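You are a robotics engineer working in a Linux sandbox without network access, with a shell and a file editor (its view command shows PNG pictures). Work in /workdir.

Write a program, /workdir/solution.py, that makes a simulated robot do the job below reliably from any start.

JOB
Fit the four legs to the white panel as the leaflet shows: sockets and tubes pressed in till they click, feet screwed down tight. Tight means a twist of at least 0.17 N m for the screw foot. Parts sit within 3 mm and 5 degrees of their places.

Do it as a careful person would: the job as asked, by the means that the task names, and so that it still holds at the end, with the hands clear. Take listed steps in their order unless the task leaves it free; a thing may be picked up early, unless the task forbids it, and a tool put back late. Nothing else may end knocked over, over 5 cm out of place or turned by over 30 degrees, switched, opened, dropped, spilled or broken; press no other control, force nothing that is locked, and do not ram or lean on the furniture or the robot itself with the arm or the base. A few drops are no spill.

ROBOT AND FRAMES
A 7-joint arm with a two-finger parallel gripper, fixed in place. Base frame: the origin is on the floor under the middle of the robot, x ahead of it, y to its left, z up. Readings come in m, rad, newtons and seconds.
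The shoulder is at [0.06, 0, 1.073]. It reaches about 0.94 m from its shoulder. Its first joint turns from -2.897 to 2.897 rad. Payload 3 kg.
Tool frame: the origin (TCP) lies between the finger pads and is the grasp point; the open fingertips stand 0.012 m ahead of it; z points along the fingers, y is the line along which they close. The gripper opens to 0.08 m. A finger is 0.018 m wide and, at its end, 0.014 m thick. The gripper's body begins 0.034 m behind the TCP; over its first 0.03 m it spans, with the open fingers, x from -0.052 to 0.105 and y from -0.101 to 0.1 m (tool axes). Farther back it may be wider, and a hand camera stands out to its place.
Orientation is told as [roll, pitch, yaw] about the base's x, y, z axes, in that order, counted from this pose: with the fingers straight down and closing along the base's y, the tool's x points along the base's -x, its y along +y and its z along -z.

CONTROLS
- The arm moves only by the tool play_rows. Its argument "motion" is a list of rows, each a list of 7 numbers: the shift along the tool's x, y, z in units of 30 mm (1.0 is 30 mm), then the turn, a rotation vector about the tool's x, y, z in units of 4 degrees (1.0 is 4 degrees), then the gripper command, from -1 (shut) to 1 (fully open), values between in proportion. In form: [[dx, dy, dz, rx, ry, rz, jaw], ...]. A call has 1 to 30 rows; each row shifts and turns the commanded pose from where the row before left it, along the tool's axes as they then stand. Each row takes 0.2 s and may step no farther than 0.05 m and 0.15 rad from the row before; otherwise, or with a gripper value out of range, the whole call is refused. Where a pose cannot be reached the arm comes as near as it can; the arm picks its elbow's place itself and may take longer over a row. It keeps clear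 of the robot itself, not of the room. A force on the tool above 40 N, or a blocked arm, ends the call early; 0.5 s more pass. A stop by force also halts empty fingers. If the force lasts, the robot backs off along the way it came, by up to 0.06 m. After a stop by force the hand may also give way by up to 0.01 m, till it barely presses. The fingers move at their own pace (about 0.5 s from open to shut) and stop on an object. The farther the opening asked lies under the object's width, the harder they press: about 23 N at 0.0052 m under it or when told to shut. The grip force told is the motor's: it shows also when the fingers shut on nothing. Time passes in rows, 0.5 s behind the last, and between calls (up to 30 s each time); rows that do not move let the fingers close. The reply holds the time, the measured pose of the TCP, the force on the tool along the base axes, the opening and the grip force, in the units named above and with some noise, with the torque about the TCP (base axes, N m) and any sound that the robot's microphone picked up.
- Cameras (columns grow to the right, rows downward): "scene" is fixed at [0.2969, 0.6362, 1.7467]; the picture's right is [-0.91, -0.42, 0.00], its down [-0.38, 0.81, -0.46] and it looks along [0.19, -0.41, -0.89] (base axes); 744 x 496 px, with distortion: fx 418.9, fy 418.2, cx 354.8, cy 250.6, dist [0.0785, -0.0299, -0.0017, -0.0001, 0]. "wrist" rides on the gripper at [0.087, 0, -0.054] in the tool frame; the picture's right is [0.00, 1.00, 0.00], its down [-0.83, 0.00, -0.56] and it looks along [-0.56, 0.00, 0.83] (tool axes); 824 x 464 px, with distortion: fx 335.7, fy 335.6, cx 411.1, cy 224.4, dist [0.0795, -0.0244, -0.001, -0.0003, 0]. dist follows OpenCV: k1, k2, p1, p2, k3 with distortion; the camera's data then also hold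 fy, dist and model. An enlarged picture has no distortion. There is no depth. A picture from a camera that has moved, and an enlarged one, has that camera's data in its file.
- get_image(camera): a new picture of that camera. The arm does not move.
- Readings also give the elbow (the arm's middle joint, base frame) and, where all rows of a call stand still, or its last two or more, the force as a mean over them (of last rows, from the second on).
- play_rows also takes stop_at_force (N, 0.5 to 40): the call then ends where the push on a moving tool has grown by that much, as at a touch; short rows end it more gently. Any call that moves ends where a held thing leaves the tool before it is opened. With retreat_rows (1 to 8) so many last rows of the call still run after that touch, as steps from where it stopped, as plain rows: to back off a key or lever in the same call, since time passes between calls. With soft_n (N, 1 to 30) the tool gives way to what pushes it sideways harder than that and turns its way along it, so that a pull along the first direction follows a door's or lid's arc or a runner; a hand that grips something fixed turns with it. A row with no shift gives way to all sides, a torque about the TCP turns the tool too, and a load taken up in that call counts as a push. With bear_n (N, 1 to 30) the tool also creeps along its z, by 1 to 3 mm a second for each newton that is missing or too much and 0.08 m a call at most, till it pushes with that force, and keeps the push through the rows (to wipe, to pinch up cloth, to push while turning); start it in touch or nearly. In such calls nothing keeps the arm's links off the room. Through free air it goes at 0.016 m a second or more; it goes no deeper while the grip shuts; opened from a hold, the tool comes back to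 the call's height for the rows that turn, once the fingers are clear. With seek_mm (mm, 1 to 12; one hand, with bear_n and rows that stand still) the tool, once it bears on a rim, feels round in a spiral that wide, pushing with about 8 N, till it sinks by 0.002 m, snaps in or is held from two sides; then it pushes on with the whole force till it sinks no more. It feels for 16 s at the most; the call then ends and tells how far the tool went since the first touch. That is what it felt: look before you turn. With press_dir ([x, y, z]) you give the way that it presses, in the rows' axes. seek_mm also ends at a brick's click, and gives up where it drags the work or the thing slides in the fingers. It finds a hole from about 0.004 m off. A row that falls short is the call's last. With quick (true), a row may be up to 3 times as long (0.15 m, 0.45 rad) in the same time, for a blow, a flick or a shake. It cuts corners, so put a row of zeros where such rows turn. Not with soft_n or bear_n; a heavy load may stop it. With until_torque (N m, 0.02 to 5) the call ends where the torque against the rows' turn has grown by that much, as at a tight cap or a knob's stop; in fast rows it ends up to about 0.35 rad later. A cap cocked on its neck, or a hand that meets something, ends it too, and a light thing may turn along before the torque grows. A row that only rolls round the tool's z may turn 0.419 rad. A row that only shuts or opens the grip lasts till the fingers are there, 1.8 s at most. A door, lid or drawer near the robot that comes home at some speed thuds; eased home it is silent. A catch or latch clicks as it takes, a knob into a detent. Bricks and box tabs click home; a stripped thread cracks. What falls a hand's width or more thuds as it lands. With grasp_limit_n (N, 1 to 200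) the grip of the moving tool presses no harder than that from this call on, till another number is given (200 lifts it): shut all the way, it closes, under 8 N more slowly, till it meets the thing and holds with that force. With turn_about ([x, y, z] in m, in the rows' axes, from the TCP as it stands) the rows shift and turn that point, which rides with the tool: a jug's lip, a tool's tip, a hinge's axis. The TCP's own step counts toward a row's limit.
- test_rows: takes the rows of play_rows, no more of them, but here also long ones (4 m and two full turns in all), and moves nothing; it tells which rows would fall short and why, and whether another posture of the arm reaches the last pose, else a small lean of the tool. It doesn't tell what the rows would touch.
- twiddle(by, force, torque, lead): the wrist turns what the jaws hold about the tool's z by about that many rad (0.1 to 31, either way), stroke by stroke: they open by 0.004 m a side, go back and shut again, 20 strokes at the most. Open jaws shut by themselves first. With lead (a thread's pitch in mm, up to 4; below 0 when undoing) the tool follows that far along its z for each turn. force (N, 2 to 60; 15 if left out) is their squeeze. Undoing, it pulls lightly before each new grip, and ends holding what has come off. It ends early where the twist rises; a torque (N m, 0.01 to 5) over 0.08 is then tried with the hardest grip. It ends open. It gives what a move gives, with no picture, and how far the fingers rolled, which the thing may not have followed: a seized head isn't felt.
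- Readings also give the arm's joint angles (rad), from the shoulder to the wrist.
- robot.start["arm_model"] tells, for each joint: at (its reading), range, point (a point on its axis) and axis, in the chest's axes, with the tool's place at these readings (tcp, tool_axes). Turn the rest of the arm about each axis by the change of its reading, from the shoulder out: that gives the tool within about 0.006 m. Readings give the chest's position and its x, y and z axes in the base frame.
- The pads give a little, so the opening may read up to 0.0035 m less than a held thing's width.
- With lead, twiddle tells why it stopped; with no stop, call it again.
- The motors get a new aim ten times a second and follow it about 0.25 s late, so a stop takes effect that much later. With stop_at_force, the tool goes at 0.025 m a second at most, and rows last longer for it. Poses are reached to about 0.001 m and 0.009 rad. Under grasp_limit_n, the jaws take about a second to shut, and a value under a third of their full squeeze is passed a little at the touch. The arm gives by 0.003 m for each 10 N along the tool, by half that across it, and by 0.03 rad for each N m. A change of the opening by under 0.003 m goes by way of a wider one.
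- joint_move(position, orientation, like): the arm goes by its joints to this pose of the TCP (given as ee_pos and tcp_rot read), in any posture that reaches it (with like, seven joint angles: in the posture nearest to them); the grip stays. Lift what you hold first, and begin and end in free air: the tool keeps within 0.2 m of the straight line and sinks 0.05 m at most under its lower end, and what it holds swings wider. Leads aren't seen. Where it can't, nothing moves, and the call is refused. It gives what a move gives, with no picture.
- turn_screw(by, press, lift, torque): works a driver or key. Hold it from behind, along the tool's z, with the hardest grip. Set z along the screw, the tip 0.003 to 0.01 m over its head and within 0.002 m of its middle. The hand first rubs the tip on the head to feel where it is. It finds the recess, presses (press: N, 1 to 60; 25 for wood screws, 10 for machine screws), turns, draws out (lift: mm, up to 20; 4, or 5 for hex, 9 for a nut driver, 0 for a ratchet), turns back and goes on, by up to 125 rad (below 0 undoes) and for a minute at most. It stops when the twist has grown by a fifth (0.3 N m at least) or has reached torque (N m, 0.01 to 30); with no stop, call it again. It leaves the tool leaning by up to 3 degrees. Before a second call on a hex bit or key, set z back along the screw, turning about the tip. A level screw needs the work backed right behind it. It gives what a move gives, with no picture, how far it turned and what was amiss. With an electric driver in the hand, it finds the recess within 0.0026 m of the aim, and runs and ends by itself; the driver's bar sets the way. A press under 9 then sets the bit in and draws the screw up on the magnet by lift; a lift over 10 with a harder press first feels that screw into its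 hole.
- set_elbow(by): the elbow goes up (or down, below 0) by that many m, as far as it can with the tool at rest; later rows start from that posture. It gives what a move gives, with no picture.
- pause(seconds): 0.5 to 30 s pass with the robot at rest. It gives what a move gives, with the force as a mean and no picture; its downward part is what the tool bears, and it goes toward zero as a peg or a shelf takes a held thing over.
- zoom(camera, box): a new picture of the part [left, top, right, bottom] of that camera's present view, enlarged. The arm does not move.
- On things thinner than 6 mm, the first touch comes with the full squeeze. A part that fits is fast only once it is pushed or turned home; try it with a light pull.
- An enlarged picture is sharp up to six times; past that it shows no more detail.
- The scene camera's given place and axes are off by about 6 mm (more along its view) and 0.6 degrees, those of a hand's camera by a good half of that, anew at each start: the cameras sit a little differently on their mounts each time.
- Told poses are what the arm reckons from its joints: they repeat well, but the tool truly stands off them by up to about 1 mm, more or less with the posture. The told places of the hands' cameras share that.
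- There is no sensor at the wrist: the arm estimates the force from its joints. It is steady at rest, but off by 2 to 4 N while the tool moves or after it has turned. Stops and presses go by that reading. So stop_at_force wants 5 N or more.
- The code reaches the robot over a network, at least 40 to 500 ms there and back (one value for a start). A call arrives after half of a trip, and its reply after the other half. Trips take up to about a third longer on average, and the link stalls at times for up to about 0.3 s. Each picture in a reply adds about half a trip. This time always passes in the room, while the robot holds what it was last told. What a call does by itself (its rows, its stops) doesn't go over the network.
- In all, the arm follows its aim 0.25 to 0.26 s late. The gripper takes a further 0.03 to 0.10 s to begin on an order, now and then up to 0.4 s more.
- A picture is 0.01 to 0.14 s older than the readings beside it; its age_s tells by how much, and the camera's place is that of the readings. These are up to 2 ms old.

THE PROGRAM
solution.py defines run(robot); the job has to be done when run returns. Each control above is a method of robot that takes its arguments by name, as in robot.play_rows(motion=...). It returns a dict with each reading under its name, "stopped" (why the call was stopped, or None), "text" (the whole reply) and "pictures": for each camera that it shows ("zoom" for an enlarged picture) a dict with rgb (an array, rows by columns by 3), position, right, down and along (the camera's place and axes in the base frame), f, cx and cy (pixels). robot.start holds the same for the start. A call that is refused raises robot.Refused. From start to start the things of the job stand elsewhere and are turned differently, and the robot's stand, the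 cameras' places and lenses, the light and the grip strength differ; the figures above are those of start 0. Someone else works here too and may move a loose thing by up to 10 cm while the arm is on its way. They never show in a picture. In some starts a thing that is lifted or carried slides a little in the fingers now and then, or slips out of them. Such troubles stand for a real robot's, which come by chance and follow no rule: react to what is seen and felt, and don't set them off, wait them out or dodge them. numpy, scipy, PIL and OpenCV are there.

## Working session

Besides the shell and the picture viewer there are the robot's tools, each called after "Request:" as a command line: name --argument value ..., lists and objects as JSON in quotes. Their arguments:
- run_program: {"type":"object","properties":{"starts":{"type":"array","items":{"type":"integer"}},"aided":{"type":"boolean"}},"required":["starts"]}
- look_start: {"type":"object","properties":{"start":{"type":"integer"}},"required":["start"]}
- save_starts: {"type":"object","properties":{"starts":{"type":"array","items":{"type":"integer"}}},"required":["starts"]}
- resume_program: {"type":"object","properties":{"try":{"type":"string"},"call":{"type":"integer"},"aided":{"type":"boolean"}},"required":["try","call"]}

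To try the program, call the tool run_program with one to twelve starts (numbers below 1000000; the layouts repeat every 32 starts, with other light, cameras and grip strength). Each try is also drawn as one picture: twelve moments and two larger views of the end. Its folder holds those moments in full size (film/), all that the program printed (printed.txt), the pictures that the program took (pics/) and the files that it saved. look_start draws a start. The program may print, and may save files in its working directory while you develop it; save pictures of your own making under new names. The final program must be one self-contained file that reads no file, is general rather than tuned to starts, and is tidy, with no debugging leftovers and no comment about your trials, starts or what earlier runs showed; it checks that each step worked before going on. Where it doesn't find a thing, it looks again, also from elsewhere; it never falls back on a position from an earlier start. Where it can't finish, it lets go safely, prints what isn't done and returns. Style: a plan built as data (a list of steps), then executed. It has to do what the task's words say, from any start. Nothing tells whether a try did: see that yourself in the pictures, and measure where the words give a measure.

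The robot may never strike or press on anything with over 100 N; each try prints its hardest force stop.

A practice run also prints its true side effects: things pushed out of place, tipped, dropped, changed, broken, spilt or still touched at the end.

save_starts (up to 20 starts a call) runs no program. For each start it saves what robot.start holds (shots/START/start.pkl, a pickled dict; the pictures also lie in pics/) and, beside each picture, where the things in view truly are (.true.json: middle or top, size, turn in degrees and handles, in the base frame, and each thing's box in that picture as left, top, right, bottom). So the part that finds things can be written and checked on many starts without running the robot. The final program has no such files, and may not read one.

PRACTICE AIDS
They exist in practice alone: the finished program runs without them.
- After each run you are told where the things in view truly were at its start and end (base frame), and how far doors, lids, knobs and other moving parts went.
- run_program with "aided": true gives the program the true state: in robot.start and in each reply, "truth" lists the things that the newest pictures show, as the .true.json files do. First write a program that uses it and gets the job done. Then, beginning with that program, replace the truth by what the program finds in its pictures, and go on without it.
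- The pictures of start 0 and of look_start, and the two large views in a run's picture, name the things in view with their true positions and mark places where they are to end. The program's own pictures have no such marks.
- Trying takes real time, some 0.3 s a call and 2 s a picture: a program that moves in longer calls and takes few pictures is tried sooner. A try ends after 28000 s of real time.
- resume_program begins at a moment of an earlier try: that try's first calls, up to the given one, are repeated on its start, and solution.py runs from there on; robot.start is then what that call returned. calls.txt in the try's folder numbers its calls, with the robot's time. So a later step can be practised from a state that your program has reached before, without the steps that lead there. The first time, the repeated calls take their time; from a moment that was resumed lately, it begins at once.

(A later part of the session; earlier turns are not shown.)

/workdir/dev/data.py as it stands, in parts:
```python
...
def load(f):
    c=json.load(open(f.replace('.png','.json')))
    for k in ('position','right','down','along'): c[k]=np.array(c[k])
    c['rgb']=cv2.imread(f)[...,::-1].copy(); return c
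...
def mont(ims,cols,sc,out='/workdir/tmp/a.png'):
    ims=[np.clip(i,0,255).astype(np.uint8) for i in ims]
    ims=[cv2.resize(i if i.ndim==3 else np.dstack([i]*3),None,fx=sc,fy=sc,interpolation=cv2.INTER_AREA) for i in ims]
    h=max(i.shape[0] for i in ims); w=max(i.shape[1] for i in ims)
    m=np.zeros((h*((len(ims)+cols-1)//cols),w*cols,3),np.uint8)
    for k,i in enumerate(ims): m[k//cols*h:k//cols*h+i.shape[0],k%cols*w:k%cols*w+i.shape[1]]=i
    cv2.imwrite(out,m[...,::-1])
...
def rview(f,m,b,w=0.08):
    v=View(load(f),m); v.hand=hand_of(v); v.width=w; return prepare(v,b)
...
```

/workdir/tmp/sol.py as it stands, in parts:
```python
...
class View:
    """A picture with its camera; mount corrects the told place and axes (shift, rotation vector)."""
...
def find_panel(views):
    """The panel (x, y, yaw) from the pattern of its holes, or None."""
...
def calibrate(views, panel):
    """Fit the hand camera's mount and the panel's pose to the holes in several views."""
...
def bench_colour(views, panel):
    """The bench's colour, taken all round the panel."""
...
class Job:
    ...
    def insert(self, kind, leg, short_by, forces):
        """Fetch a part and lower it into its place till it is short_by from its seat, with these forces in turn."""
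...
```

```bash
cd /workdir && cat src/b_see.py
```

```text
# ------------------------------------------------------------------ the parts

def circle(radius, count=32, middle=(0, 0)):
    angles = (np.arange(count) + 0.5) * 2 * np.pi / count
    return np.asarray(middle) + radius * np.stack([np.cos(angles), np.sin(angles)], axis=1)


def prism(outline, low, high):
    return np.concatenate([at_height(outline, low), at_height(outline, high)])


def disc(radius, z):
    return at_height(np.concatenate([circle(radius, 12), circle(radius / 2, 4)]), z)


@dataclass(eq=False)
class Kind:
    """A shape, standing upright on its origin."""
    name: str
    solids: list            # corners of the convex pieces
    within: np.ndarray      # points that are seen on it from anywhere above
    around: np.ndarray      # points that are mostly seen beside it
    shade: tuple            # least and most brightness, against the bench beside it

    @property
    def corners(self):
        return np.concatenate(self.solids)


PLATE = circle(0.007) + 0.020 * np.sign(circle(1))
SOCKET = Kind("socket", [prism(PLATE, 0.010, 0.014), prism(circle(0.0205), 0.014, 0.036)]
              + [prism(circle(0.00375, 8, peg), 0, 0.010) for peg in PEGS],
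              np.concatenate([disc(0.024, 0.014), disc(0.017, 0.036)]), at_height(circle(0.041, 20), 0.014), (0, 0.95))
TUBE = Kind("tube", [prism(circle(0.016), 0, 0.068), prism(circle(0.0205), 0.068, 0.072),
                     prism(circle(0.0135), 0.072, 0.088)],
            np.concatenate([disc(0.017, 0.072), disc(0.010, 0.088)]), at_height(circle(0.027, 20), 0.072), (0, 0.95))
FOOT = Kind("foot", [prism(circle(0.0205), 0, 0.019), prism(circle(0.024), 0.019, 0.032)],
            disc(0.0205, 0.032), at_height(circle(0.031, 20), 0.028), (0.9, 2.0))
SHEET = np.array([[-0.0965, -0.21, 0], [-0.0965, 0.21, 0], [0.04, 0.21, 0.265], [0.04, -0.21, 0.265]])
LEAFLET = Kind("leaflet", [SHEET], np.linspace([-0.088, -0.2, 0.016], [-0.088, 0.2, 0.016], 21),
               np.concatenate([np.linspace([-0.106, -0.2, 0], [-0.106, 0.2, 0], 11),
                               [[x, y, 0] for x in (-0.093, -0.085) for y in (-0.225, 0.225)]]), (0, np.inf))
PARTS = (SOCKET, TUBE, FOOT)
SPINS = {SOCKET: np.radians([0, 30, 60]), TUBE: (0,), FOOT: (0,)}   # about its axis, as first guesses
SIDE_TILTS = {SOCKET: (0.88, 1.86), TUBE: (1.50,), FOOT: (1.48,)}   # of its axis, where a part lies on its side


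@dataclass(eq=False)
class Thing:
    kind: Kind
    p: np.ndarray
    axes: np.ndarray = field(default_factory=lambda: np.eye(3))

    def place(self, local):
        return local @ self.axes.T + self.p

    @property
    def middle(self):
        return self.place(self.kind.corners[:, 2].max() / 2 * UP)

    @property
    def tilt(self):
        return np.arccos(np.clip(self.axes[2, 2], -1, 1))


def resting(kind, place, axes):
    """A part so turned, with its middle over the place and its lowest point at the place's height."""
    part = Thing(kind, np.zeros(3), axes)
    return Thing(kind, place - at_height(part.middle, part.place(kind.corners)[:, 2].min()), axes)


# ------------------------------------------------------------------ finding things

FINGER_HULLS = [np.array([[x, y, z] for x in (-half, half) for y, z in side]) for half, side in (
    (0.0105, [(-0.001, 0.0135), (0.015, 0.0135), (0.017, -0.011), (-0.001, -0.011)]),
    (0.012, [(0.005, -0.008), (0.017, -0.006), (0.028, -0.03), (0.028, -0.05), (0.006, -0.05)]))]


def warmth(rgb):
    return np.log((rgb[..., 0] + 4) / (rgb[..., 2] + 4))


def bench_colour(views, panel):
    """The bench's colour, taken all round the panel."""
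    ring = circle(1, 200)
    ring = at_height(panel_points(panel, ring / abs(ring).max(axis=1)[:, None] * (PANEL_HALF + 0.04)), TABLE_Z)
    colours = np.concatenate([sample(view.rgb, pixels[view.shows(pixels)])
                              for view in views for pixels in [view.project(ring)]])
    return np.median(colours[warmth(colours) > np.percentile(warmth(colours), 80) - 0.12], axis=0)


def sample(image, pixels):
    where = [pixels[..., 1], pixels[..., 0]]
    if image.ndim == 2:
        return map_coordinates(image, where, order=1, mode="nearest")
    return np.stack([sample(image[..., k], pixels) for k in range(3)], axis=-1)


def hide(view, image, corners):
    """Set the image to zero where the view shows a convex piece with these corners."""
    points = np.linspace(corners, np.roll(corners, 1, axis=0), 64 // len(corners)).reshape(-1, 3)
    points = points[view.depth(points) > 0.02]
    if len(points):
        cv2.fillConvexPoly(image, cv2.convexHull(view.project(points).astype(np.int32)), 0)
    return image


def prepare(view, bench, hidden=()):
    """Mark what is not wood (plain), how bright it is, and what the fingers and hidden things leave free."""
    smooth = cv2.GaussianBlur(view.rgb, (0, 0), 1.0)
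    view.linear = cv2.GaussianBlur(view.rgb ** 2.2, (0, 0), 1.0)
    view.plain = np.clip((warmth(bench) - warmth(smooth) - 0.05) / 0.13, 0, 1)
    view.light = (smooth[..., 2] + 4) / (bench[2] + 4)
    view.free = np.ones(view.plain.shape, np.float32)
    for corners, side in itertools.product(FINGER_HULLS, (1, -1)):
        hide(view, view.free, (corners + [0, view.width / 2, 0]) * [1, side, 1] @ view.hand.axes.T + view.hand.p)
    for thing in hidden:
        for corners in thing.kind.solids:
            hide(view, view.free, thing.place(corners))
    return view


def visible(view, pixels):
    return view.shows(pixels, 1) & (sample(view.free, pixels) > 0.99)


def likeness(kind, places, views):
    """For each place: how much it looks as if an upright part of that kind stood there, 0 to 1."""
    total, count = np.zeros(len(places)), np.zeros(len(places))
    for view in views:
        inner, outer = (view.project(places[:, None] + points) for points in (kind.within, kind.around))
        shown = visible(view, inner).all(axis=1)
        inner, outer = inner[shown], outer[shown]
        wood = (1 - sample(view.plain, outer)) * visible(view, outer)
        shade = sample(view.light, inner).mean(axis=1) * wood.sum(axis=1) / (
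            (sample(view.light, outer) * wood).sum(axis=1) + 1e-6)
        suits = np.where((shade > kind.shade[0]) & (shade < kind.shade[1]), 1, 0.3)
        total[shown] += sample(view.plain, inner).mean(axis=1) ** 3 * np.sqrt(wood.mean(axis=1)) * suits
        count[shown] += 1
    return total / (count + 0.2)


def outline(thing, view, spacing):
    """Points of the thing (in its own frame) on its outline in the view, with outward normals in the picture."""
    hulls = []
    for corners in thing.kind.solids:
        pixels = view.project(thing.place(corners)).astype(np.float32)
        order = cv2.convexHull(pixels, returnPoints=False)[:, 0]
        hulls.append((corners[order], pixels[order]))
    points, normals = [], []
    for corners, pixels in hulls:
        sides = np.roll(pixels, -1, axis=0) - pixels
        lengths = np.linalg.norm(sides, axis=1) + 1e-9
        along = np.interp(np.arange(0, lengths.sum() - 0.01, spacing), np.r_[0, lengths.cumsum()],
                          np.arange(len(sides) + 1))
        k, share = along.astype(int), (along % 1)[:, None]
        keep = [all(other is pixels or cv2.pointPolygonTest(other, (float(u), float(v)), True) < -1.5
                    for _, other in hulls) for u, v in pixels[k] + share * sides[k]]
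        points.append((corners[k] + share * (np.roll(corners, -1, axis=0)[k] - corners[k]))[keep])
        normals.append((sides[k][:, ::-1] * [1, -1] / lengths[k, None])[keep])
    return np.concatenate(points), np.concatenate(normals)


def edges(thing, view, reach):
    """Seek the outline's edges up to reach (m) off: the points, normals, found pixels and how many were sought."""
    scale = view.focal[0] / max(view.depth(thing.middle), 0.04)
    points, normals = outline(thing, view, max(3.0, 0.001 * scale))
    pixels = view.project(thing.place(points))
    shown = visible(view, pixels + 4 * normals) & visible(view, pixels - 4 * normals)
    points, normals, pixels = points[shown], normals[shown], pixels[shown]
    span = int(max(2, reach * scale)) + 3
    steps = np.arange(-span, span + 1)
    line = pixels[:, None] + steps[:, None] * normals[:, None]
    plain, colour, free = sample(view.plain, line), sample(view.linear, line), visible(view, line)
    red = np.log(colour[..., 0] ** (1 / 2.2) + 6)
    brighter = np.clip((red[:, 6:] - red[:, :-6]) / 0.13 - 1, 0, 1)
    sure = np.maximum(plain[:, :-6] * (1 - plain[:, 6:]), (1 + plain[:, :-6]) / 2 * brighter)
    slope = np.linalg.norm(colour[:, 3:-1] - colour[:, 1:-3], axis=2)
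    before, peak, after = slope[:, :-2], slope[:, 1:-1], slope[:, 2:]
    merit = peak * sure ** 2 * ((sure > 0.4) & (peak >= before) & (peak > after) & free[:, 6:] & free[:, :-6])
    best = np.arange(len(points)), (merit / (1 + (steps[3:-3] / span) ** 2)).argmax(axis=1)
    found = merit[best] > 0
    offset = (steps[3:-3] + 0.5 * (after - before) / np.maximum(2 * peak - before - after, 1e-6))[best]
    return points[found], normals[found], (pixels + offset[:, None] * normals)[found], len(points)


ANY_WAY = np.diag([0.02, 0.02, 0.005, 0.2, 0.2, 1.0])
ON_BENCH = ANY_WAY[[0, 1, 5]]


def fit(thing, views, freedom=ON_BENCH, reaches=(0.006, 0.003, 0.0015), pivot=None):
    """Move the thing till its outline lies on the edges in the views.

    Each row of freedom is a likely motion: a shift and a rotation vector about the pivot.
    Returns the moved thing and the share of its outline that the views bear out.
    """
    pivot = thing.middle if pivot is None else pivot

    def moved(x):
        motion = x @ freedom
        spin = turn(motion[3:])
        return Thing(thing.kind, pivot + spin @ (thing.p - pivot) + motion[:3], spin @ thing.axes)

    def misses(x, found):
        trial = moved(x)
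        return np.concatenate([((view.project(trial.place(points)) - pixels) * normals).sum(axis=1)
                               for view, (points, normals, pixels, _) in zip(views, found)] + [x])

    x = np.zeros(len(freedom))
    for reach in reaches:
        found = [edges(moved(x), view, reach) for view in views]
        x = least_squares(misses, x, args=(found,), loss="cauchy", f_scale=reach / 0.0015, max_nfev=20).x
    close = (abs(misses(x, found)[:-len(x)]) < 2).sum()
    return moved(x), close / max(sum(sought for *_, sought in found), 30)


def by_support(result):
    return result[1]


def fit_standing(kind, place, views):
    return max((fit(Thing(kind, place, turn(spin * UP)), views) for spin in SPINS[kind]), key=by_support)


def grid(middle, half, pitch):
    axes = [np.arange(-h, h + pitch / 2, pitch) for h in np.broadcast_to(half, 2)]
    return np.stack(np.meshgrid(*axes), axis=-1).reshape(-1, 2) + np.asarray(middle)[:2]


def peaks(places, scores, least, spacing):
    """The best of the places, that far apart, with their scores; the best first."""
    while len(scores) and scores.max() > least:
        near = apart(places, places[scores.argmax()]) < spacing
        yield places[near & (scores > 0.85 * scores.max())].mean(axis=0), scores.max()
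        places, scores = places[~near], scores[~near]


def find_standing(views, places):
    """The upright parts at the given places on the bench, the surest first."""
    found = []
    for kind in PARTS:
        left = places
        for view in views:
            pixels = view.project(left + kind.within.mean(axis=0))
            left = left[~visible(view, pixels) | (sample(view.plain, pixels) > 0.3)]
        for place, score in itertools.islice(peaks(left, likeness(kind, left, views), 0.35, 0.04), 8):
            part, support = fit_standing(kind, place, [view for view in views if view.shows(view.project(place))])
            if support > 0.45:
                found.append((part, score * support))
    parts = []
    for part, _ in sorted(found, key=by_support, reverse=True):
        part.score = _  #DBG
        if all(apart(part.p, other.p) > 0.038 for other in parts):
            parts.append(part)
    return parts


def mean_over(views, images, points):
    """For each point, the mean of the images over the views that show it; it sinks where few do."""
    total, count = np.zeros((2,) + points.shape[:-1])
    for view, image in zip(views, images):
        pixels = view.project(points)
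        shown = visible(view, pixels)
        total += sample(image, pixels) * shown
        count += shown
    return total / (count + 0.3)


def bare_places(views, places):
    """The places that have bare bench all round them."""
    wood = mean_over(views, [1 - view.plain for view in views], places[:, None] + disc(0.08, 0))
    return places[wood.min(axis=1) > 0.5]


def find_strays(views, places, panel):
    """The places, on the bench or the panel, where something lies that is neither, and how well it stands out."""
    top = panel_points(panel, SQUARE * (PANEL_HALF + 0.002))
    odd = []
    for view in views:
        inside = hide(view, np.ones_like(view.free), prism(top, TABLE_Z, PANEL_Z)) == 0
        white = np.median(view.light[inside]) if inside.any() else 1
        odd.append(view.plain * np.where(inside, np.clip((0.85 - view.light / white) / 0.15, 0, 1), 1))
    scores = mean_over(views, odd, places + 0.018 * UP)
    places = places[scores > 0.6]
    scores = (mean_over(views, odd, places[:, None] + disc(0.011, 0.018)).mean(axis=1)
              * mean_over(views, [1 - image for image in odd], places[:, None] + disc(0.09, 0)).mean(axis=1) ** 0.5)
    return places, scores


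def identify(kinds, place, views):
    """Which part lies at the place and how: the part, and the share of its outline that the views bear out."""
    def best_of(ways, place, freedom):
        guesses = [resting(kind, place, turn(toward * UP) @ turn([0, tilt, 0]) @ turn(spin * UP))
                   for kind, tilt, toward, spin in ways]
        for count in (8, 3, 1):
            fits = [fit(guess, views, freedom, (0.012, 0.006, 0.003, 0.0015)) for guess in guesses]
            fits.sort(key=by_support)
            guesses = [part for part, _ in fits[-count:]]
        return fits[-1]

    level = [(kind, tilt, 0, spin) for kind in kinds for tilt in (0, np.pi) for spin in SPINS[kind]]
    level += [(kind, tilt, k * np.pi / 5, 0) for kind in kinds for tilt in SIDE_TILTS[kind] for k in range(10)]
    part, support = best_of(level, place, ON_BENCH)
    propped = fit(part, views, ANY_WAY)
    if 0.25 < propped[1] < 0.8 and len(views) > 1:
        leaning = [(kind, tilt, k * np.pi / 4, spin) for kind in kinds for tilt in (0.6, 1.25, 1.9, 2.55)
                   for k in range(8) for spin in SPINS[kind]]
        propped = max(propped, best_of(leaning, at_height(place, TABLE_Z + 0.008), ANY_WAY), key=by_support)
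    log('  identify', [(t.kind.name, round(np.degrees(t.tilt)), round(float(s), 2)) for t, s in [(part, support), propped]])  #DBG
    return propped if support < min(0.8, propped[1] - 0.08) else (part, support)


def find_leaflet(views, panel):
    """The leaflet that stands beyond the panel, or None."""
    places = at_height(panel_points(panel, grid([0.35, 0], [0.12, 0.26], 0.012)), TABLE_Z)
    best, most = None, 0.3
    for yaw in panel[2] + np.radians(np.arange(-24, 25, 3)):
        axes = turn(yaw * UP)
        total, count = np.zeros((2, len(places), len(LEAFLET.within) + len(LEAFLET.around)))
        for view in views:
            pixels = view.project(places[:, None] + np.concatenate([LEAFLET.within, LEAFLET.around]) @ axes.T)
            shown = visible(view, pixels)
            total += sample(view.plain, pixels) * shown
            count += shown
        inner, outer = np.split((total + 0.05) / (count + 0.1), [len(LEAFLET.within)], axis=1)
        scores = inner.mean(axis=1) ** 2 * (1 - outer.mean(axis=1))
        if scores.max() > most:
            best, most = Thing(LEAFLET, places[scores.argmax()], axes), scores.max()
    return best and fit(best, views, reaches=(0.012, 0.006, 0.003))[0]
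```

```bash
cd /workdir && ls -d */084_start1048 */*/084_start1048 2>/dev/null; d=$(ls -d */084_start1048 | head -1); cat $d/printed.txt; ls $d; ls $d/pics | wc -l
```

```text
runs/084_start1048
press in socket 1: the parts are no longer where they were
put on foot 3: the foot slipped out of the fingers
put on foot 3: the parts are no longer where they were
put on foot 3: the parts are no longer where they were
put on foot 3: the parts are no longer where they were
put on foot 3: the foot slipped out of the fingers
All four legs are fitted. Joints that sprang and were pressed home again: 4
calls.txt
film
film.png
pics
printed.txt
solution.py
218
```

```bash
cd /workdir && wc -l runs/084_start1048/calls.txt && grep -n -i -E "left the tool|thud|stop" runs/084_start1048/calls.txt | cut -c1-220 | tail -30; sed -n 1,8p runs/084_start1048/calls.txt | cut -c1-250; cat build.sh final.sh; cat src/f_debug.py; cat tmp/show.sh tmp/sum.sh
```

```text
816 runs/084_start1048/calls.txt
1 1.0 s play_rows
2 3.5 s play_rows
3 3.6 s get_image
4 6.3 s play_rows
5 6.5 s get_image
6 8.8 s play_rows
7 9.0 s get_image
8 11.7 s play_rows
cd /workdir; cat src/[a-m]_*.py $@ > solution.py; python -m py_compile solution.py
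cd /workdir; cat src/[a-e]_*.py | grep -v '#DBG$' > solution.py; python -m py_compile solution.py
DEBUG = {'model': {'at': [1.02835, -0.05044, 0.01047, 2.15531, 0.00087, 1.03533, 1.03882], 'range': [[-2.86234, 2.86234], [-1.72788, 1.72788], [-2.86234, 2.86234], [0.10472, 3.03687], [-2.86234, 2.86234], [-0.57596, 3.12414], [-3.64774, 2.07694]], 'point': [[0.06, 0.0, 0.0], [0.06, 0.0, 0.0], [0.0518, -0.0137, 0.3156], [0.0935, 0.0573, 0.3198], [0.2825, 0.3784, 0.1953], [0.2825, 0.3784, 0.1953], [0.3273, 0.4544, 0.0885]], 'axis': [[0.0, 0.0, 1.0], [-0.8565, 0.5162, 0.0], [-0.0261, -0.0433, 0.9987], [-0.8619, 0.5072, -0.0005], [0.4368, 0.7418, -0.5089], [-0.8616, 0.5076, 0.0003], [0.0005, 0.0014, -1.0]], 'slides': [False, False, False, False, False, False, False], 'tcp': [0.3273, 0.4545, -0.0115], 'tool_axes': [[-1.0, 0.0003, -0.0005], [0.0003, 1.0, 0.0014], [0.0005, 0.0014, -1.0]]}}  #DBG
def log(*a):  #DBG
    f = lambda x: np.array2string(x, precision=4 if abs(x).max(initial=0) < 1.2 and x.size != 3 else (3 if abs(x).max(initial=0) < 1.2 else 1), suppress_small=True, max_line_width=200).replace('\n', '') if isinstance(x, np.ndarray) else ('%.4g' % x if isinstance(x, float) else str(x))  #DBG
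    print('%.1f' % DEBUG['job'].arm.reply['t'] if 'job' in DEBUG else '', ' '.join(' '.join(f(x).split()) if not isinstance(x, str) else x for x in a))  #DBG
def log_truth(job):  #DBG
    r = job.robot.get_image(camera='scene'); r['pictures']['scene']['rgb']  #DBG
    log('TRUTH', [(t['name'][-4:], *t['centre'], t['tilt']) for t in r.get('truth', [])])  #DBG
def log_end(job):  #DBG
    import pickle; pickle.dump(DEBUG.get('looks'), open('looks.pkl', 'wb'))  #DBG
    log('SOUNDS', ' '.join(job.arm.sounds)); print(' ' * 3000)  #DBG
# show.sh run_start from to
sed -E 's/the commanded pose now.*//; s/np.float64//g' /workdir/runs/$1/printed.txt | grep -v "^ *$" | awk -v a=$2 -v b=$3 '{if ($1+0>0) t=$1+0; if (t>=a && t<=b) print}' | grep -vE "${4:-TRUTH|stock}" | cut -c1-${5:-190}
for d in /workdir/runs/$1_start*; do echo "-- $(basename $d) pops=$(grep SOUNDS $d/printed.txt | grep -o pop | wc -l) other=$(grep SOUNDS $d/printed.txt | sed -E 's/.*SOUNDS//; s/ (snap|pop)//g') corners=$(grep -c " corner " $d/printed.txt) setdown=$(grep -c " set down " $d/printed.txt) inspect=$(grep -c " inspect " $d/printed.txt) slid=$(grep -c " slid" $d/printed.txt)"; grep -E "^[a-zNA]" $d/printed.txt | sed -E 's/the commanded pose now.*//' | cut -c1-150 | uniq -c; done
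```

```bash
cd /workdir && cat src/a_base.py src/c_arm.py
```

```text
"""Fit four legs (socket, tube, screw foot) to the cabinet's bottom panel.

The hand's camera is calibrated on the panel's holes, and the parts are found by fitting their outlines to its
pictures. A socket or tube counts as home when its click is heard, a foot when the wrist feels it stop.
PLAN, at the end, lists the steps; one that fails is tried again after a new look over the bench.
"""
import itertools
from dataclasses import dataclass, field, replace

import cv2
import numpy as np
from scipy.ndimage import map_coordinates
from scipy.optimize import least_squares
from scipy.spatial import KDTree
from scipy.spatial.transform import Rotation

# ------------------------------------------------------------------ geometry

UP = np.array([0.0, 0.0, 1.0])
FINGERS_DOWN = np.diag([-1.0, 1.0, -1.0])
SHOULDER = np.array([0.06, 0.0, 1.073])
UPPER_ARM, FOREARM, FOREARM_CROOK = 0.3266, 0.3928, 0.2116
TABLE_Z = 0.74
PANEL_Z = TABLE_Z + 0.018
PANEL_HALF = np.array([0.13, 0.18])
SQUARE = np.array([[1, 1], [1, -1], [-1, -1], [-1, 1]])
LEG_PLACES = SQUARE * [0.080, 0.128]
PEGS = SQUARE * 0.016


class Failure(Exception):
    """A step did not work."""


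def turn(rotvec):
    return Rotation.from_rotvec(rotvec).as_matrix()


def heading(angle):
    return np.array([np.cos(angle), np.sin(angle), 0.0])


def wrap(angle, period=2 * np.pi):
    return (angle + period / 2) % period - period / 2


def at_height(xy, z):
    xy = np.asarray(xy, float)[..., :2]
    return np.concatenate([xy, np.full(xy.shape[:-1] + (1,), z)], axis=-1)


def apart(a, b):
    """Level distance."""
    return np.linalg.norm(np.asarray(a)[..., :2] - np.asarray(b)[..., :2], axis=-1)


def bearing(p):
    return np.arctan2(p[1] - SHOULDER[1], p[0] - SHOULDER[0])


@dataclass
class Pose:
    """A tool pose: the yaw is not wrapped, the lean is a level vector (rad) the fingers point toward."""
    p: np.ndarray
    yaw: float
    lean: np.ndarray = field(default_factory=lambda: np.zeros(3))

    @property
    def axes(self):
        return turn(np.cross(self.lean, UP)) @ turn(self.yaw * UP) @ FINGERS_DOWN

    def shifted(self, by):
        return replace(self, p=self.p + by)

    def at(self, z):
        return replace(self, p=at_height(self.p, z))

    def toward(self, other, share):
        return Pose(self.p + share * (other.p - self.p), self.yaw + share * (other.yaw - self.yaw),
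                    self.lean + share * (other.lean - self.lean))


def pose_from(p, axes, yaw_near):
    level = at_height(axes[:, 2], 0)
    lean = level / max(np.linalg.norm(level), 1e-9) * np.arctan2(np.linalg.norm(level), -axes[2, 2])
    spin = turn(np.cross(lean, UP)).T @ axes @ FINGERS_DOWN
    return Pose(np.array(p, float), yaw_near + wrap(np.arctan2(spin[1, 0], spin[0, 0]) - yaw_near), lean)


def wrist_of(pose):
    """The middle of the arm's wrist, and the axis about which it bends."""
    along = pose.axes[:, 2]
    flange = pose.p - 0.207 * along
    axis = np.cross(along, flange - SHOULDER)
    axis /= np.linalg.norm(axis)
    return flange - 0.088 * np.cross(axis, along), axis


def stretch(pose):
    """How far the wrist must be from the shoulder; the straight arm gives 0.719 m."""
    return np.linalg.norm(wrist_of(pose)[0] - SHOULDER)


def bend(pose):
    """How far the hand points below or beside the forearm's line (rad); near zero the wrist's joints flip over."""
    wrist, along = wrist_of(pose)[0], pose.axes[:, 2]
    span, ahead = np.linalg.norm(wrist - SHOULDER), heading(bearing(wrist))
    at_wrist = np.arccos(min(1, (span ** 2 + FOREARM ** 2 - UPPER_ARM ** 2) / (2 * span * FOREARM)))
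    forearm = np.arcsin((wrist[2] - SHOULDER[2]) / span) - at_wrist - FOREARM_CROOK
    return np.hypot(max(0, forearm - np.arctan2(along[2], along @ ahead)), along @ np.cross(UP, ahead))


# ------------------------------------------------------------------ pictures

class View:
    """A picture with its camera; mount corrects the told place and axes (shift, rotation vector)."""

    def __init__(self, picture, mount=np.zeros(6)):
        self.picture = picture
        self.rgb = np.asarray(picture["rgb"], np.float32)
        self.size = np.array(self.rgb.shape[1::-1])
        self.focal = np.array([picture["f"], picture.get("fy") or picture["f"]])
        self.centre = np.array([picture["cx"], picture["cy"]])
        self.dist = np.zeros(5) if picture.get("dist") is None else np.array(picture["dist"], float)
        self.set_mount(mount)

    def set_mount(self, mount):
        told = np.stack([self.picture[k] for k in ("right", "down", "along")], axis=1)
        self.eye = self.picture["position"] + told @ mount[:3]
        self.axes = told @ turn(mount[3:])

    def depth(self, points):
        return (points - self.eye) @ self.axes[:, 2]

    def project(self, points):
        local = (points - self.eye) @ self.axes
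        z = np.maximum(local[..., 2], 1e-3)
        x, y = local[..., 0] / z, local[..., 1] / z
        k1, k2, p1, p2, k3 = self.dist
        r2 = np.minimum(x * x + y * y, 2.5)
        gain = 1 + r2 * (k1 + r2 * (k2 + r2 * k3))
        return self.centre + self.focal * np.stack([x * gain + 2 * p1 * x * y + p2 * (r2 + 2 * x * x),
                                                    y * gain + p1 * (r2 + 2 * y * y) + 2 * p2 * x * y], axis=-1)

    def on_plane(self, pixels, z):
        flat = (np.asarray(pixels, float).reshape(-1, 1, 2) - self.centre) / self.focal
        flat = cv2.undistortPointsIter(flat, np.eye(3), self.dist, None, None, (3, 30, 1e-9))
        rays = at_height(flat[:, 0], 1) @ self.axes.T
        return self.eye + rays * ((z - self.eye[2]) / np.minimum(rays[:, 2], -1e-3))[:, None]

    def shows(self, pixels, margin=0):
        return np.all((pixels >= margin) & (pixels <= self.size - 1 - margin), axis=-1)


def dark_spots(view):
    """Pixel centres of the dark round spots on a bright ground that are as large as a peg hole."""
    grey = view.rgb.mean(axis=2)
    span = int(0.018 * view.focal[0] / (view.eye[2] - PANEL_Z)) | 1
    ground = cv2.morphologyEx(cv2.GaussianBlur(grey, (0, 0), 1), cv2.MORPH_CLOSE, np.ones((span, span), np.uint8))
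    dark = 1 - grey / np.maximum(ground, 1)
    _, _, stats, middles = cv2.connectedComponentsWithStats(((dark > 0.42) & (ground > 45)).astype(np.uint8))
    spots = []
    for (x, y, w, h, area), middle in zip(stats[1:], middles[1:]):
        if area < 5 or not view.shows(np.array([[x, y], [x + w, y + h]]), 3).all():
            continue
        a, b, c = view.on_plane(middle + np.array([[0, 0], [1, 0], [0, 1]]), PANEL_Z)
        if 0.4 < area * abs(np.cross(b - a, c - a)[2]) / (np.pi * 0.004 ** 2) < 1.8 and area > 0.45 * w * h:
            weight = np.clip(dark[y - 2:y + h + 2, x - 2:x + w + 2] - 0.15, 0, 0.45)
            rows, columns = np.mgrid[y - 2:y + h + 2, x - 2:x + w + 2]
            spots.append(np.array([(weight * columns).sum(), (weight * rows).sum()]) / weight.sum())
    return np.array(spots).reshape(-1, 2)


def panel_points(panel, local):
    """Points given in the plane of the panel (x, y, yaw), in the base frame."""
    return at_height(local, 0) @ turn(panel[2] * UP).T + at_height(panel, PANEL_Z)


ALL_HOLES = (LEG_PLACES[:, None] + PEGS).reshape(-1, 2)


def find_panel(views):
    """The panel (x, y, yaw) from the pattern of its holes, or None."""
    model = ALL_HOLES @ [1, 1j]
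    pairs = np.array([(a, b) for a, b in itertools.permutations(model, 2) if abs(a - b) > 0.28 and a.imag > 0])
    best, most = None, 9
    for view in views:
        spots = dark_spots(view)
        if len(spots) <= most:
            continue
        seen = view.on_plane(spots, PANEL_Z)[:, :2] @ [1, 1j]
        for a, b in itertools.permutations(seen, 2):
            factors = (b - a) / (pairs[:, 1] - pairs[:, 0])
            for k in np.flatnonzero(abs(abs(factors) - 1) < 0.04):
                middle = a - factors[k] * pairs[k, 0]
                hits = (abs((middle + factors[k] * model)[:, None] - seen).min(axis=1) < 0.004).sum()
                if hits > most:
                    best, most = np.array([middle.real, middle.imag, np.angle(factors[k])]), hits
    if best is not None:
        best[2] = bearing(best) + wrap(best[2] - bearing(best), np.pi)
    return best


def calibrate(views, panel):
    """Fit the hand camera's mount and the panel's pose to the holes in several views."""
    spots = [dark_spots(view) for view in views]
    x = np.r_[np.zeros(6), panel]

    def misses(x, matches):
        holes = panel_points(x[6:], ALL_HOLES)
        for view in views:
            view.set_mount(x[:6])
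        return np.concatenate([(view.project(holes[k]) - pixels).ravel() for view, k, pixels in matches])

    for reach in (0.013, 0.003):
        matches = []
        for view, pixels in zip(views, spots):
            if len(pixels):
                view.set_mount(x[:6])
                gaps = apart(panel_points(x[6:], ALL_HOLES)[:, None], view.on_plane(pixels, PANEL_Z))
                k = np.flatnonzero(gaps.min(axis=1) < reach)
                matches.append((view, k, pixels[gaps.argmin(axis=1)[k]]))
        if sum(len(k) >= 4 for _, k, _ in matches) < 4:
            raise Failure("too few of the panel's holes were seen")
        x = least_squares(misses, x, args=(matches,), loss="soft_l1", f_scale=0.3, x_scale=0.001).x
    return x[:6], x[6:], np.median(abs(misses(x, matches)))


# ------------------------------------------------------------------ the arm

def as_told(pose):
    """Position and angles in the robot's own steps, so that no rounding adds up from row to row."""
    angles = Rotation.from_matrix(pose.axes @ FINGERS_DOWN).as_euler("xyz", degrees=True)
    return pose.p.round(4), np.radians(angles.round(1))


def axes_of(angles):
    return Rotation.from_euler("xyz", angles).as_matrix() @ FINGERS_DOWN


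class Arm:
    """Moves the robot and keeps track of the pose that it was last told."""

    def __init__(self, robot):
        self.robot = robot
        self.reply = robot.start
        if "arm_model" not in robot.start: robot.start["arm_model"] = DEBUG['model']  #DBG
        self.model = {name: np.array(values) for name, values in robot.start["arm_model"].items()}
        self.aim = self.measured()
        self.opening = 0.08
        self.sounds = []

    def measured(self):
        p = self.reply["ee_pos"]
        return pose_from(p, axes_of(self.reply["tcp_rot"]), bearing(p) - self.reply["joint angles"][6])

    @property
    def p(self):
        return np.array(self.reply["ee_pos"])

    @property
    def width(self):
        return self.reply["width"]

    @property
    def force(self):
        return np.array(self.reply.get("mean force", self.reply["wrist_force"]))

    @property
    def twist(self):
        return self.reply["moment"][2]

    def listen(self, reply):
        heard = reply.get("heard") or []
        self.sounds += heard.replace(",", " ").split() if isinstance(heard, str) else list(heard)
        return reply

    def note(self, reply):
        self.reply = self.listen(reply)
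        if reply["stopped"] and ('40' in reply["stopped"] or 'block' in reply["stopped"] or np.linalg.norm(reply["wrist_force"]) > 20): log('STOP', reply["stopped"][:150], np.array(reply["wrist_force"]))  #DBG
        return reply["stopped"]

    def rows_through(self, poses):
        rows, told = [], [as_told(pose) for pose in [self.aim] + poses]
        for (a, before), (b, after) in zip(told, told[1:]):
            axes = axes_of(before)
            spin = Rotation.from_matrix(axes.T @ axes_of(after)).as_rotvec()
            rows.append(np.r_[(b - a) @ axes / 0.03, spin / np.radians(4), self.opening / 0.04 - 1].tolist())
        return rows

    def follow(self, poses, **options):
        """Go through the poses, one a row; returns why it stopped early, or None."""
        for first in range(0, len(poses), 30):
            batch = poses[first:first + 30]
            stopped = self.note(self.robot.play_rows(motion=self.rows_through(batch), **options))
            self.aim = self.measured() if stopped else batch[-1]
            if stopped:
                return stopped
        return None

    def move(self, *goals, step=0.045, spin=0.14, rest=0, **options):
        """Go in straight lines from goal to goal."""
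        poses = []
        for a, b in zip((self.aim,) + goals, goals):
            angle = abs(b.yaw - a.yaw) + np.linalg.norm(b.lean - a.lean)
            count = int(np.ceil(max(np.linalg.norm(b.p - a.p) / step, angle / spin) - 1e-6))
            poses += [a.toward(b, (k + 1) / count) for k in range(count)]
        return self.follow(poses + [goals[-1]] * rest, **options)

    def tool_at(self, angles):
        axes, shift = np.eye(3), SHOULDER * UP
        for point, axis, angle in zip(self.model["point"], self.model["axis"], angles - self.model["at"]):
            joint = axes @ point + shift
            axes = axes @ turn(angle * axis)
            shift = joint - axes @ point
        return axes @ self.model["tcp"] + shift, axes @ self.model["tool_axes"].T

    def posture(self, pose):
        """Joint angles for the pose with the elbow up, or None where the joints do not go that far."""
        ahead = bearing(wrist_of(pose)[0])

        def misses(angles):
            p, axes = self.tool_at(angles)
            return np.r_[p - pose.p, (axes - pose.axes).ravel(), angles[2]]

        best = least_squares(misses, [ahead, 0.5, 0, 1.8, 0, 0.8, ahead - pose.yaw], max_nfev=40)
        low, high = self.model["range"].T
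        return best.x if best.cost < 1e-7 and (best.x > low + 0.02).all() and (best.x < high - 0.02).all() else None

    def settle(self, goal):
        """End any drift of pose and posture at the goal, in free air: by the joints, or failing that by rows."""
        p, angles = as_told(goal)
        like = self.posture(goal)
        if like is None:
            raise Failure("the pose is out of reach")
        if abs(np.array(self.reply['joint angles']) - like).max() > 0.4: log('DRIFT', np.array(self.reply['joint angles']) - like, like)  #DBG
        try:
            reply = self.robot.joint_move(position=p.tolist(), orientation=angles.tolist(), like=like.tolist())
        except self.robot.Refused:
            log('REFUSED', (self.p - goal.p) * 1000, np.array(self.reply['joint angles']) - like)  #DBG
            self.move(goal, rest=2)
            self.aim = self.measured()
            return
        stopped = self.note(reply)
        self.aim = self.measured() if stopped else goal
        if stopped:
            raise Failure(f"the arm stopped on its way ({stopped})")

    def grip(self, opening, squeeze=200, rows=2):
        self.opening = min(opening, 0.08)
        return self.follow([self.aim] * rows, grasp_limit_n=squeeze)
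```

```bash
cd /workdir && cat dev/data.py; ls runs/084_start1048/pics | grep png | tr '\n' ' '; echo; cat runs/084_start1048/pics/060_wrist.json; echo; awk '{print $1,$2,$4}' runs/084_start1048/calls.txt | grep get_image | awk '{printf "%d:%s@%s ", NR, $1, $2}'
```

```text
import sys,glob,time,pickle,json,os
import numpy as np, cv2
np.set_printoptions(precision=4,suppress=True,linewidth=170)
def load(f):
    c=json.load(open(f.replace('.png','.json')))
    for k in ('position','right','down','along'): c[k]=np.array(c[k])
    c['rgb']=cv2.imread(f)[...,::-1].copy(); return c
src=''.join(open(f).read() for f in sorted(glob.glob('/workdir/src/[a-m]_*.py')))
open('/workdir/tmp/sol.py','w').write(src); sys.path.insert(0,'/workdir/tmp')
from sol import *
def start(n,run='027'):
    d=f'/workdir/runs/{run}_start{n}'
    T,log=pickle.load(open(d+'/data.pkl','rb'))
    V=[View(load(f)) for f in sorted(glob.glob(d+'/pics/*wrist.png'))][-13:]
    Z=[View(load(f)) for f in sorted(glob.glob(d+'/pics/*zoom.png'))]
    if not os.path.exists(d+'/cal.pkl'): pickle.dump(calibrate(V[:10],find_panel(V[:1])),open(d+'/cal.pkl','wb'))
    m,panel,_=pickle.load(open(d+'/cal.pkl','rb'))
    for v in V+Z: v.set_mount(m)
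    return T,V,Z,panel,m
def mont(ims,cols,sc,out='/workdir/tmp/a.png'):
    ims=[np.clip(i,0,255).astype(np.uint8) for i in ims]
    ims=[cv2.resize(i if i.ndim==3 else np.dstack([i]*3),None,fx=sc,fy=sc,interpolation=cv2.INTER_AREA) for i in ims]
    h=max(i.shape[0] for i in ims); w=max(i.shape[1] for i in ims)
    m=np.zeros((h*((len(ims)+cols-1)//cols),w*cols,3),np.uint8)
    for k,i in enumerate(ims): m[k//cols*h:k//cols*h+i.shape[0],k%cols*w:k%cols*w+i.shape[1]]=i
    cv2.imwrite(out,m[...,::-1])
def hand_of(v):
    c=v.picture; A=np.stack([c['right'],c['down'],c['along']],1)
    R=A@np.array([[0,1,0],[-0.8286,0,-0.5598],[-0.5598,0,0.8286]])
    return pose_from(c['position']-R@[0.087,0,-0.054],R,0)
def ready(n,run='027'):
    T,V,Z,panel,m=start(n,run); b=bench_colour(V[:6],panel)
    for v in V+Z: v.hand=hand_of(v); v.width=0.08; v.bench=b; prepare(v,b)
    return T,V,Z,panel,m
def draw(v,things,im=None):
    im=np.clip(v.rgb*(0.5+0.5*v.free[...,None])*1.3,0,255).astype(np.uint8) if im is None else im
    for t in things:
        if v.depth(t.p)<0.02: continue
        for u in v.project(t.place(outline(t,v,3)[0])):
            if v.shows(u): im[int(round(u[1])),int(round(u[0]))]=(0,255,0)
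    return im
import re
def nums(s): return [float(x) for x in re.findall(r'-?\d+\.?\d*(?:e-?\d+)?',s)]
def run_info(d):
    L=open(d+'/printed.txt').read().split('\n')
    v=nums([l for l in L if 'calibrated' in l][0].split('calibrated')[1]); m,panel=np.array(v[:6]),np.array(v[6:9])
    fs=sorted(glob.glob(d+'/pics/*wrist.png'),key=lambda f:int(os.path.basename(f).split('_')[0]))
    b=bench_colour([View(load(f),m) for f in fs[2:8]],panel)
    return m,panel,b,fs
def rview(f,m,b,w=0.08):
    v=View(load(f),m); v.hand=hand_of(v); v.width=w; return prepare(v,b)
def looks(d):
    d='/workdir/runs/'+d if not d.startswith('/') else d
    m,panel,b,fs=run_info(d); L=pickle.load(open(d+'/looks.pkl','rb'))
    def get(t):
        k=int(np.argmin([abs(l[0]-t) for l in L])); v=View(load(fs[k+1]),m); v.hand=Pose(L[k][1],L[k][2],L[k][3]); v.width=L[k][4]; v.t=L[k][0]; return prepare(v,b)
    return get,panel,b,[l[0] for l in L]
def crop(v,part,half=90,reach=0.0015,size=None):
    im=draw(v,[part],np.clip((v.rgb/255)**0.7*300*(0.5+0.5*v.free[...,None]),0,255).astype(np.uint8))
    pts,nor,pix,n=edges(part,v,reach)
    for u in pix:
        if v.shows(u): im[int(round(u[1])),int(round(u[0]))]=(255,0,0)
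    c=np.clip(v.project(part.middle),0,v.size-1).astype(int); im=np.pad(im,((half,half),(half,half),(0,0)))
    im=im[c[1]:c[1]+2*half,c[0]:c[0]+2*half]
    return im if size is None else cv2.resize(im,(size,size),interpolation=cv2.INTER_CUBIC)
KINDS={k.name:k for k in PARTS}
000_scene.png 000_wrist.png 003_wrist.png 006_wrist.png 008_wrist.png 011_wrist.png 013_wrist.png 016_wrist.png 018_wrist.png 021_wrist.png 023_wrist.png 026_wrist.png 028_wrist.png 033_wrist.png 036_wrist.png 046_wrist.png 057_wrist.png 060_wrist.png 071_wrist.png 081_wrist.png 083_wrist.png 093_wrist.png 096_wrist.png 098_wrist.png 100_wrist.png 103_wrist.png 105_wrist.png 110_wrist.png 115_wrist.png 117_wrist.png 127_wrist.png 136_wrist.png 139_wrist.png 148_wrist.png 157_wrist.png 160_wrist.png 169_wrist.png 189_wrist.png 191_wrist.png 199_wrist.png 218_wrist.png 220_wrist.png 229_wrist.png 249_wrist.png 251_wrist.png 260_wrist.png 280_wrist.png 282_wrist.png 291_wrist.png 299_wrist.png 302_wrist.png 310_wrist.png 319_wrist.png 321_wrist.png 329_wrist.png 338_wrist.png 340_wrist.png 353_wrist.png 355_wrist.png 357_wrist.png 359_wrist.png 361_wrist.png 363_wrist.png 367_wrist.png 372_wrist.png 376_wrist.png 381_wrist.png 390_wrist.png 392_wrist.png 394_wrist.png 396_wrist.png 398_wrist.png 400_wrist.png 404_wrist.png 407_wrist.png 415_wrist.png 417_wrist.png 419_wrist.png 421_wrist.png 423_wrist.png 425_wrist.png 430_wrist.png 432_wrist.png 440_wrist.png 442_wrist.png 444_wrist.png 446_wrist.png 448_wrist.png 450_wrist.png 456_wrist.png 458_wrist.png 472_wrist.png 474_wrist.png 476_wrist.png 478_wrist.png 480_wrist.png 482_wrist.png 486_wrist.png 490_wrist.png 494_wrist.png 500_wrist.png 502_wrist.png 510_wrist.png 870_wrist.png 872_wrist.png 874_wrist.png 876_wrist.png 878_wrist.png 880_wrist.png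 
{"position": [0.3884, 0.3771, 0.8497], "right": [-0.3045, 0.9525, -0.002], "down": [0.7885, 0.2533, 0.5604], "along": [0.5343, 0.1691, -0.8282], "f": 335.7, "cx": 411.1, "cy": 224.4, "fy": 335.6, "dist": [0.0795, -0.0244, -0.001, -0.0003, 0], "model": "radial", "age_s": 0.027}
1:3@3.6 2:5@6.5 3:7@9.0 4:9@11.8 5:11@14.7 6:13@17.2 7:15@19.9 8:17@22.8 9:19@26.5 10:21@31.4 11:23@34.5 12:27@46.5 13:29@49.6 14:37@66.0 15:45@83.8 16:47@87.0 17:55@106.1 18:63@121.3 19:65@124.5 20:73@137.2 21:75@139.7 22:77@142.6 23:79@145.5 24:81@148.0 25:83@150.7 26:87@160.9 27:91@168.2 28:93@171.3 29:101@188.9 30:109@205.5 31:111@208.7 32:119@224.6 33:127@243.2 34:129@246.4 35:137@266.0 36:155@295.0 37:157@298.1 38:164@311.6 39:182@340.1 40:184@343.2 41:192@359.5 42:210@390.1 43:212@393.3 44:220@411.5 45:239@443.3 46:241@446.6 47:249@466.0 48:257@480.5 49:259@483.7 50:267@500.4 51:275@515.3 52:277@518.4 53:285@536.2 54:293@552.4 55:295@555.5 56:307@575.9 57:309@578.4 58:311@581.3 59:313@584.2 60:315@586.7 61:317@589.4 62:321@599.4 63:325@605.0 64:329@613.3 65:334@626.4 66:342@640.9 67:344@643.4 68:346@646.3 69:348@649.2 70:350@651.7 71:352@654.4 72:356@666.8 73:358@670.0 74:366@685.1 75:368@687.6 76:370@690.5 77:372@693.4 78:374@695.9 79:376@698.6 80:380@712.4 81:382@715.5 82:390@730.1 83:392@732.6 84:394@735.5 85:396@738.4 86:398@740.9 87:400@743.6 88:405@758.4 89:407@761.5 90:420@795.5 91:422@798.0 92:424@800.9 93:426@803.8 94:428@806.4 95:430@809.1 96:434@817.5 97:438@823.1 98:442@831.5 99:447@842.7 100:449@845.8 101:457@865.3 102:806@1547.8 103:808@1550.3 104:810@1553.2 105:812@1556.1 106:814@1558.6 107:816@1561.3 
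```

```bash
cd /workdir && cat > tmp/r1048.py <<'E'
import sys; sys.path.insert(0,'/workdir/dev')
from data import *
d='/workdir/runs/084_start1048/pics/'
F=lambda n:d+'%03d_wrist.png'%n
V=[View(load(F(n))) for n in (6,8,11,13,16,18,21,23,26,28)]
m,panel,miss=calibrate(V,find_panel([View(load(F(3)))])); b=bench_colour(V[:6],panel)
print(m,panel,miss)
G=lambda n,w=0.08: rview(F(n),m,b,w)
if __name__=='__main__':
    mont([np.asarray(load(F(n))['rgb']) for n in (367,372,376,381,404,407,430,432,456,458,486,490)],3,0.6)
E
python tmp/r1048.py
```

```text
[-0.0047 -0.0002  0.0004  0.0008 -0.0004 -0.0008] [ 0.5958  0.0004 -0.    ] 0.11446910046964831
```

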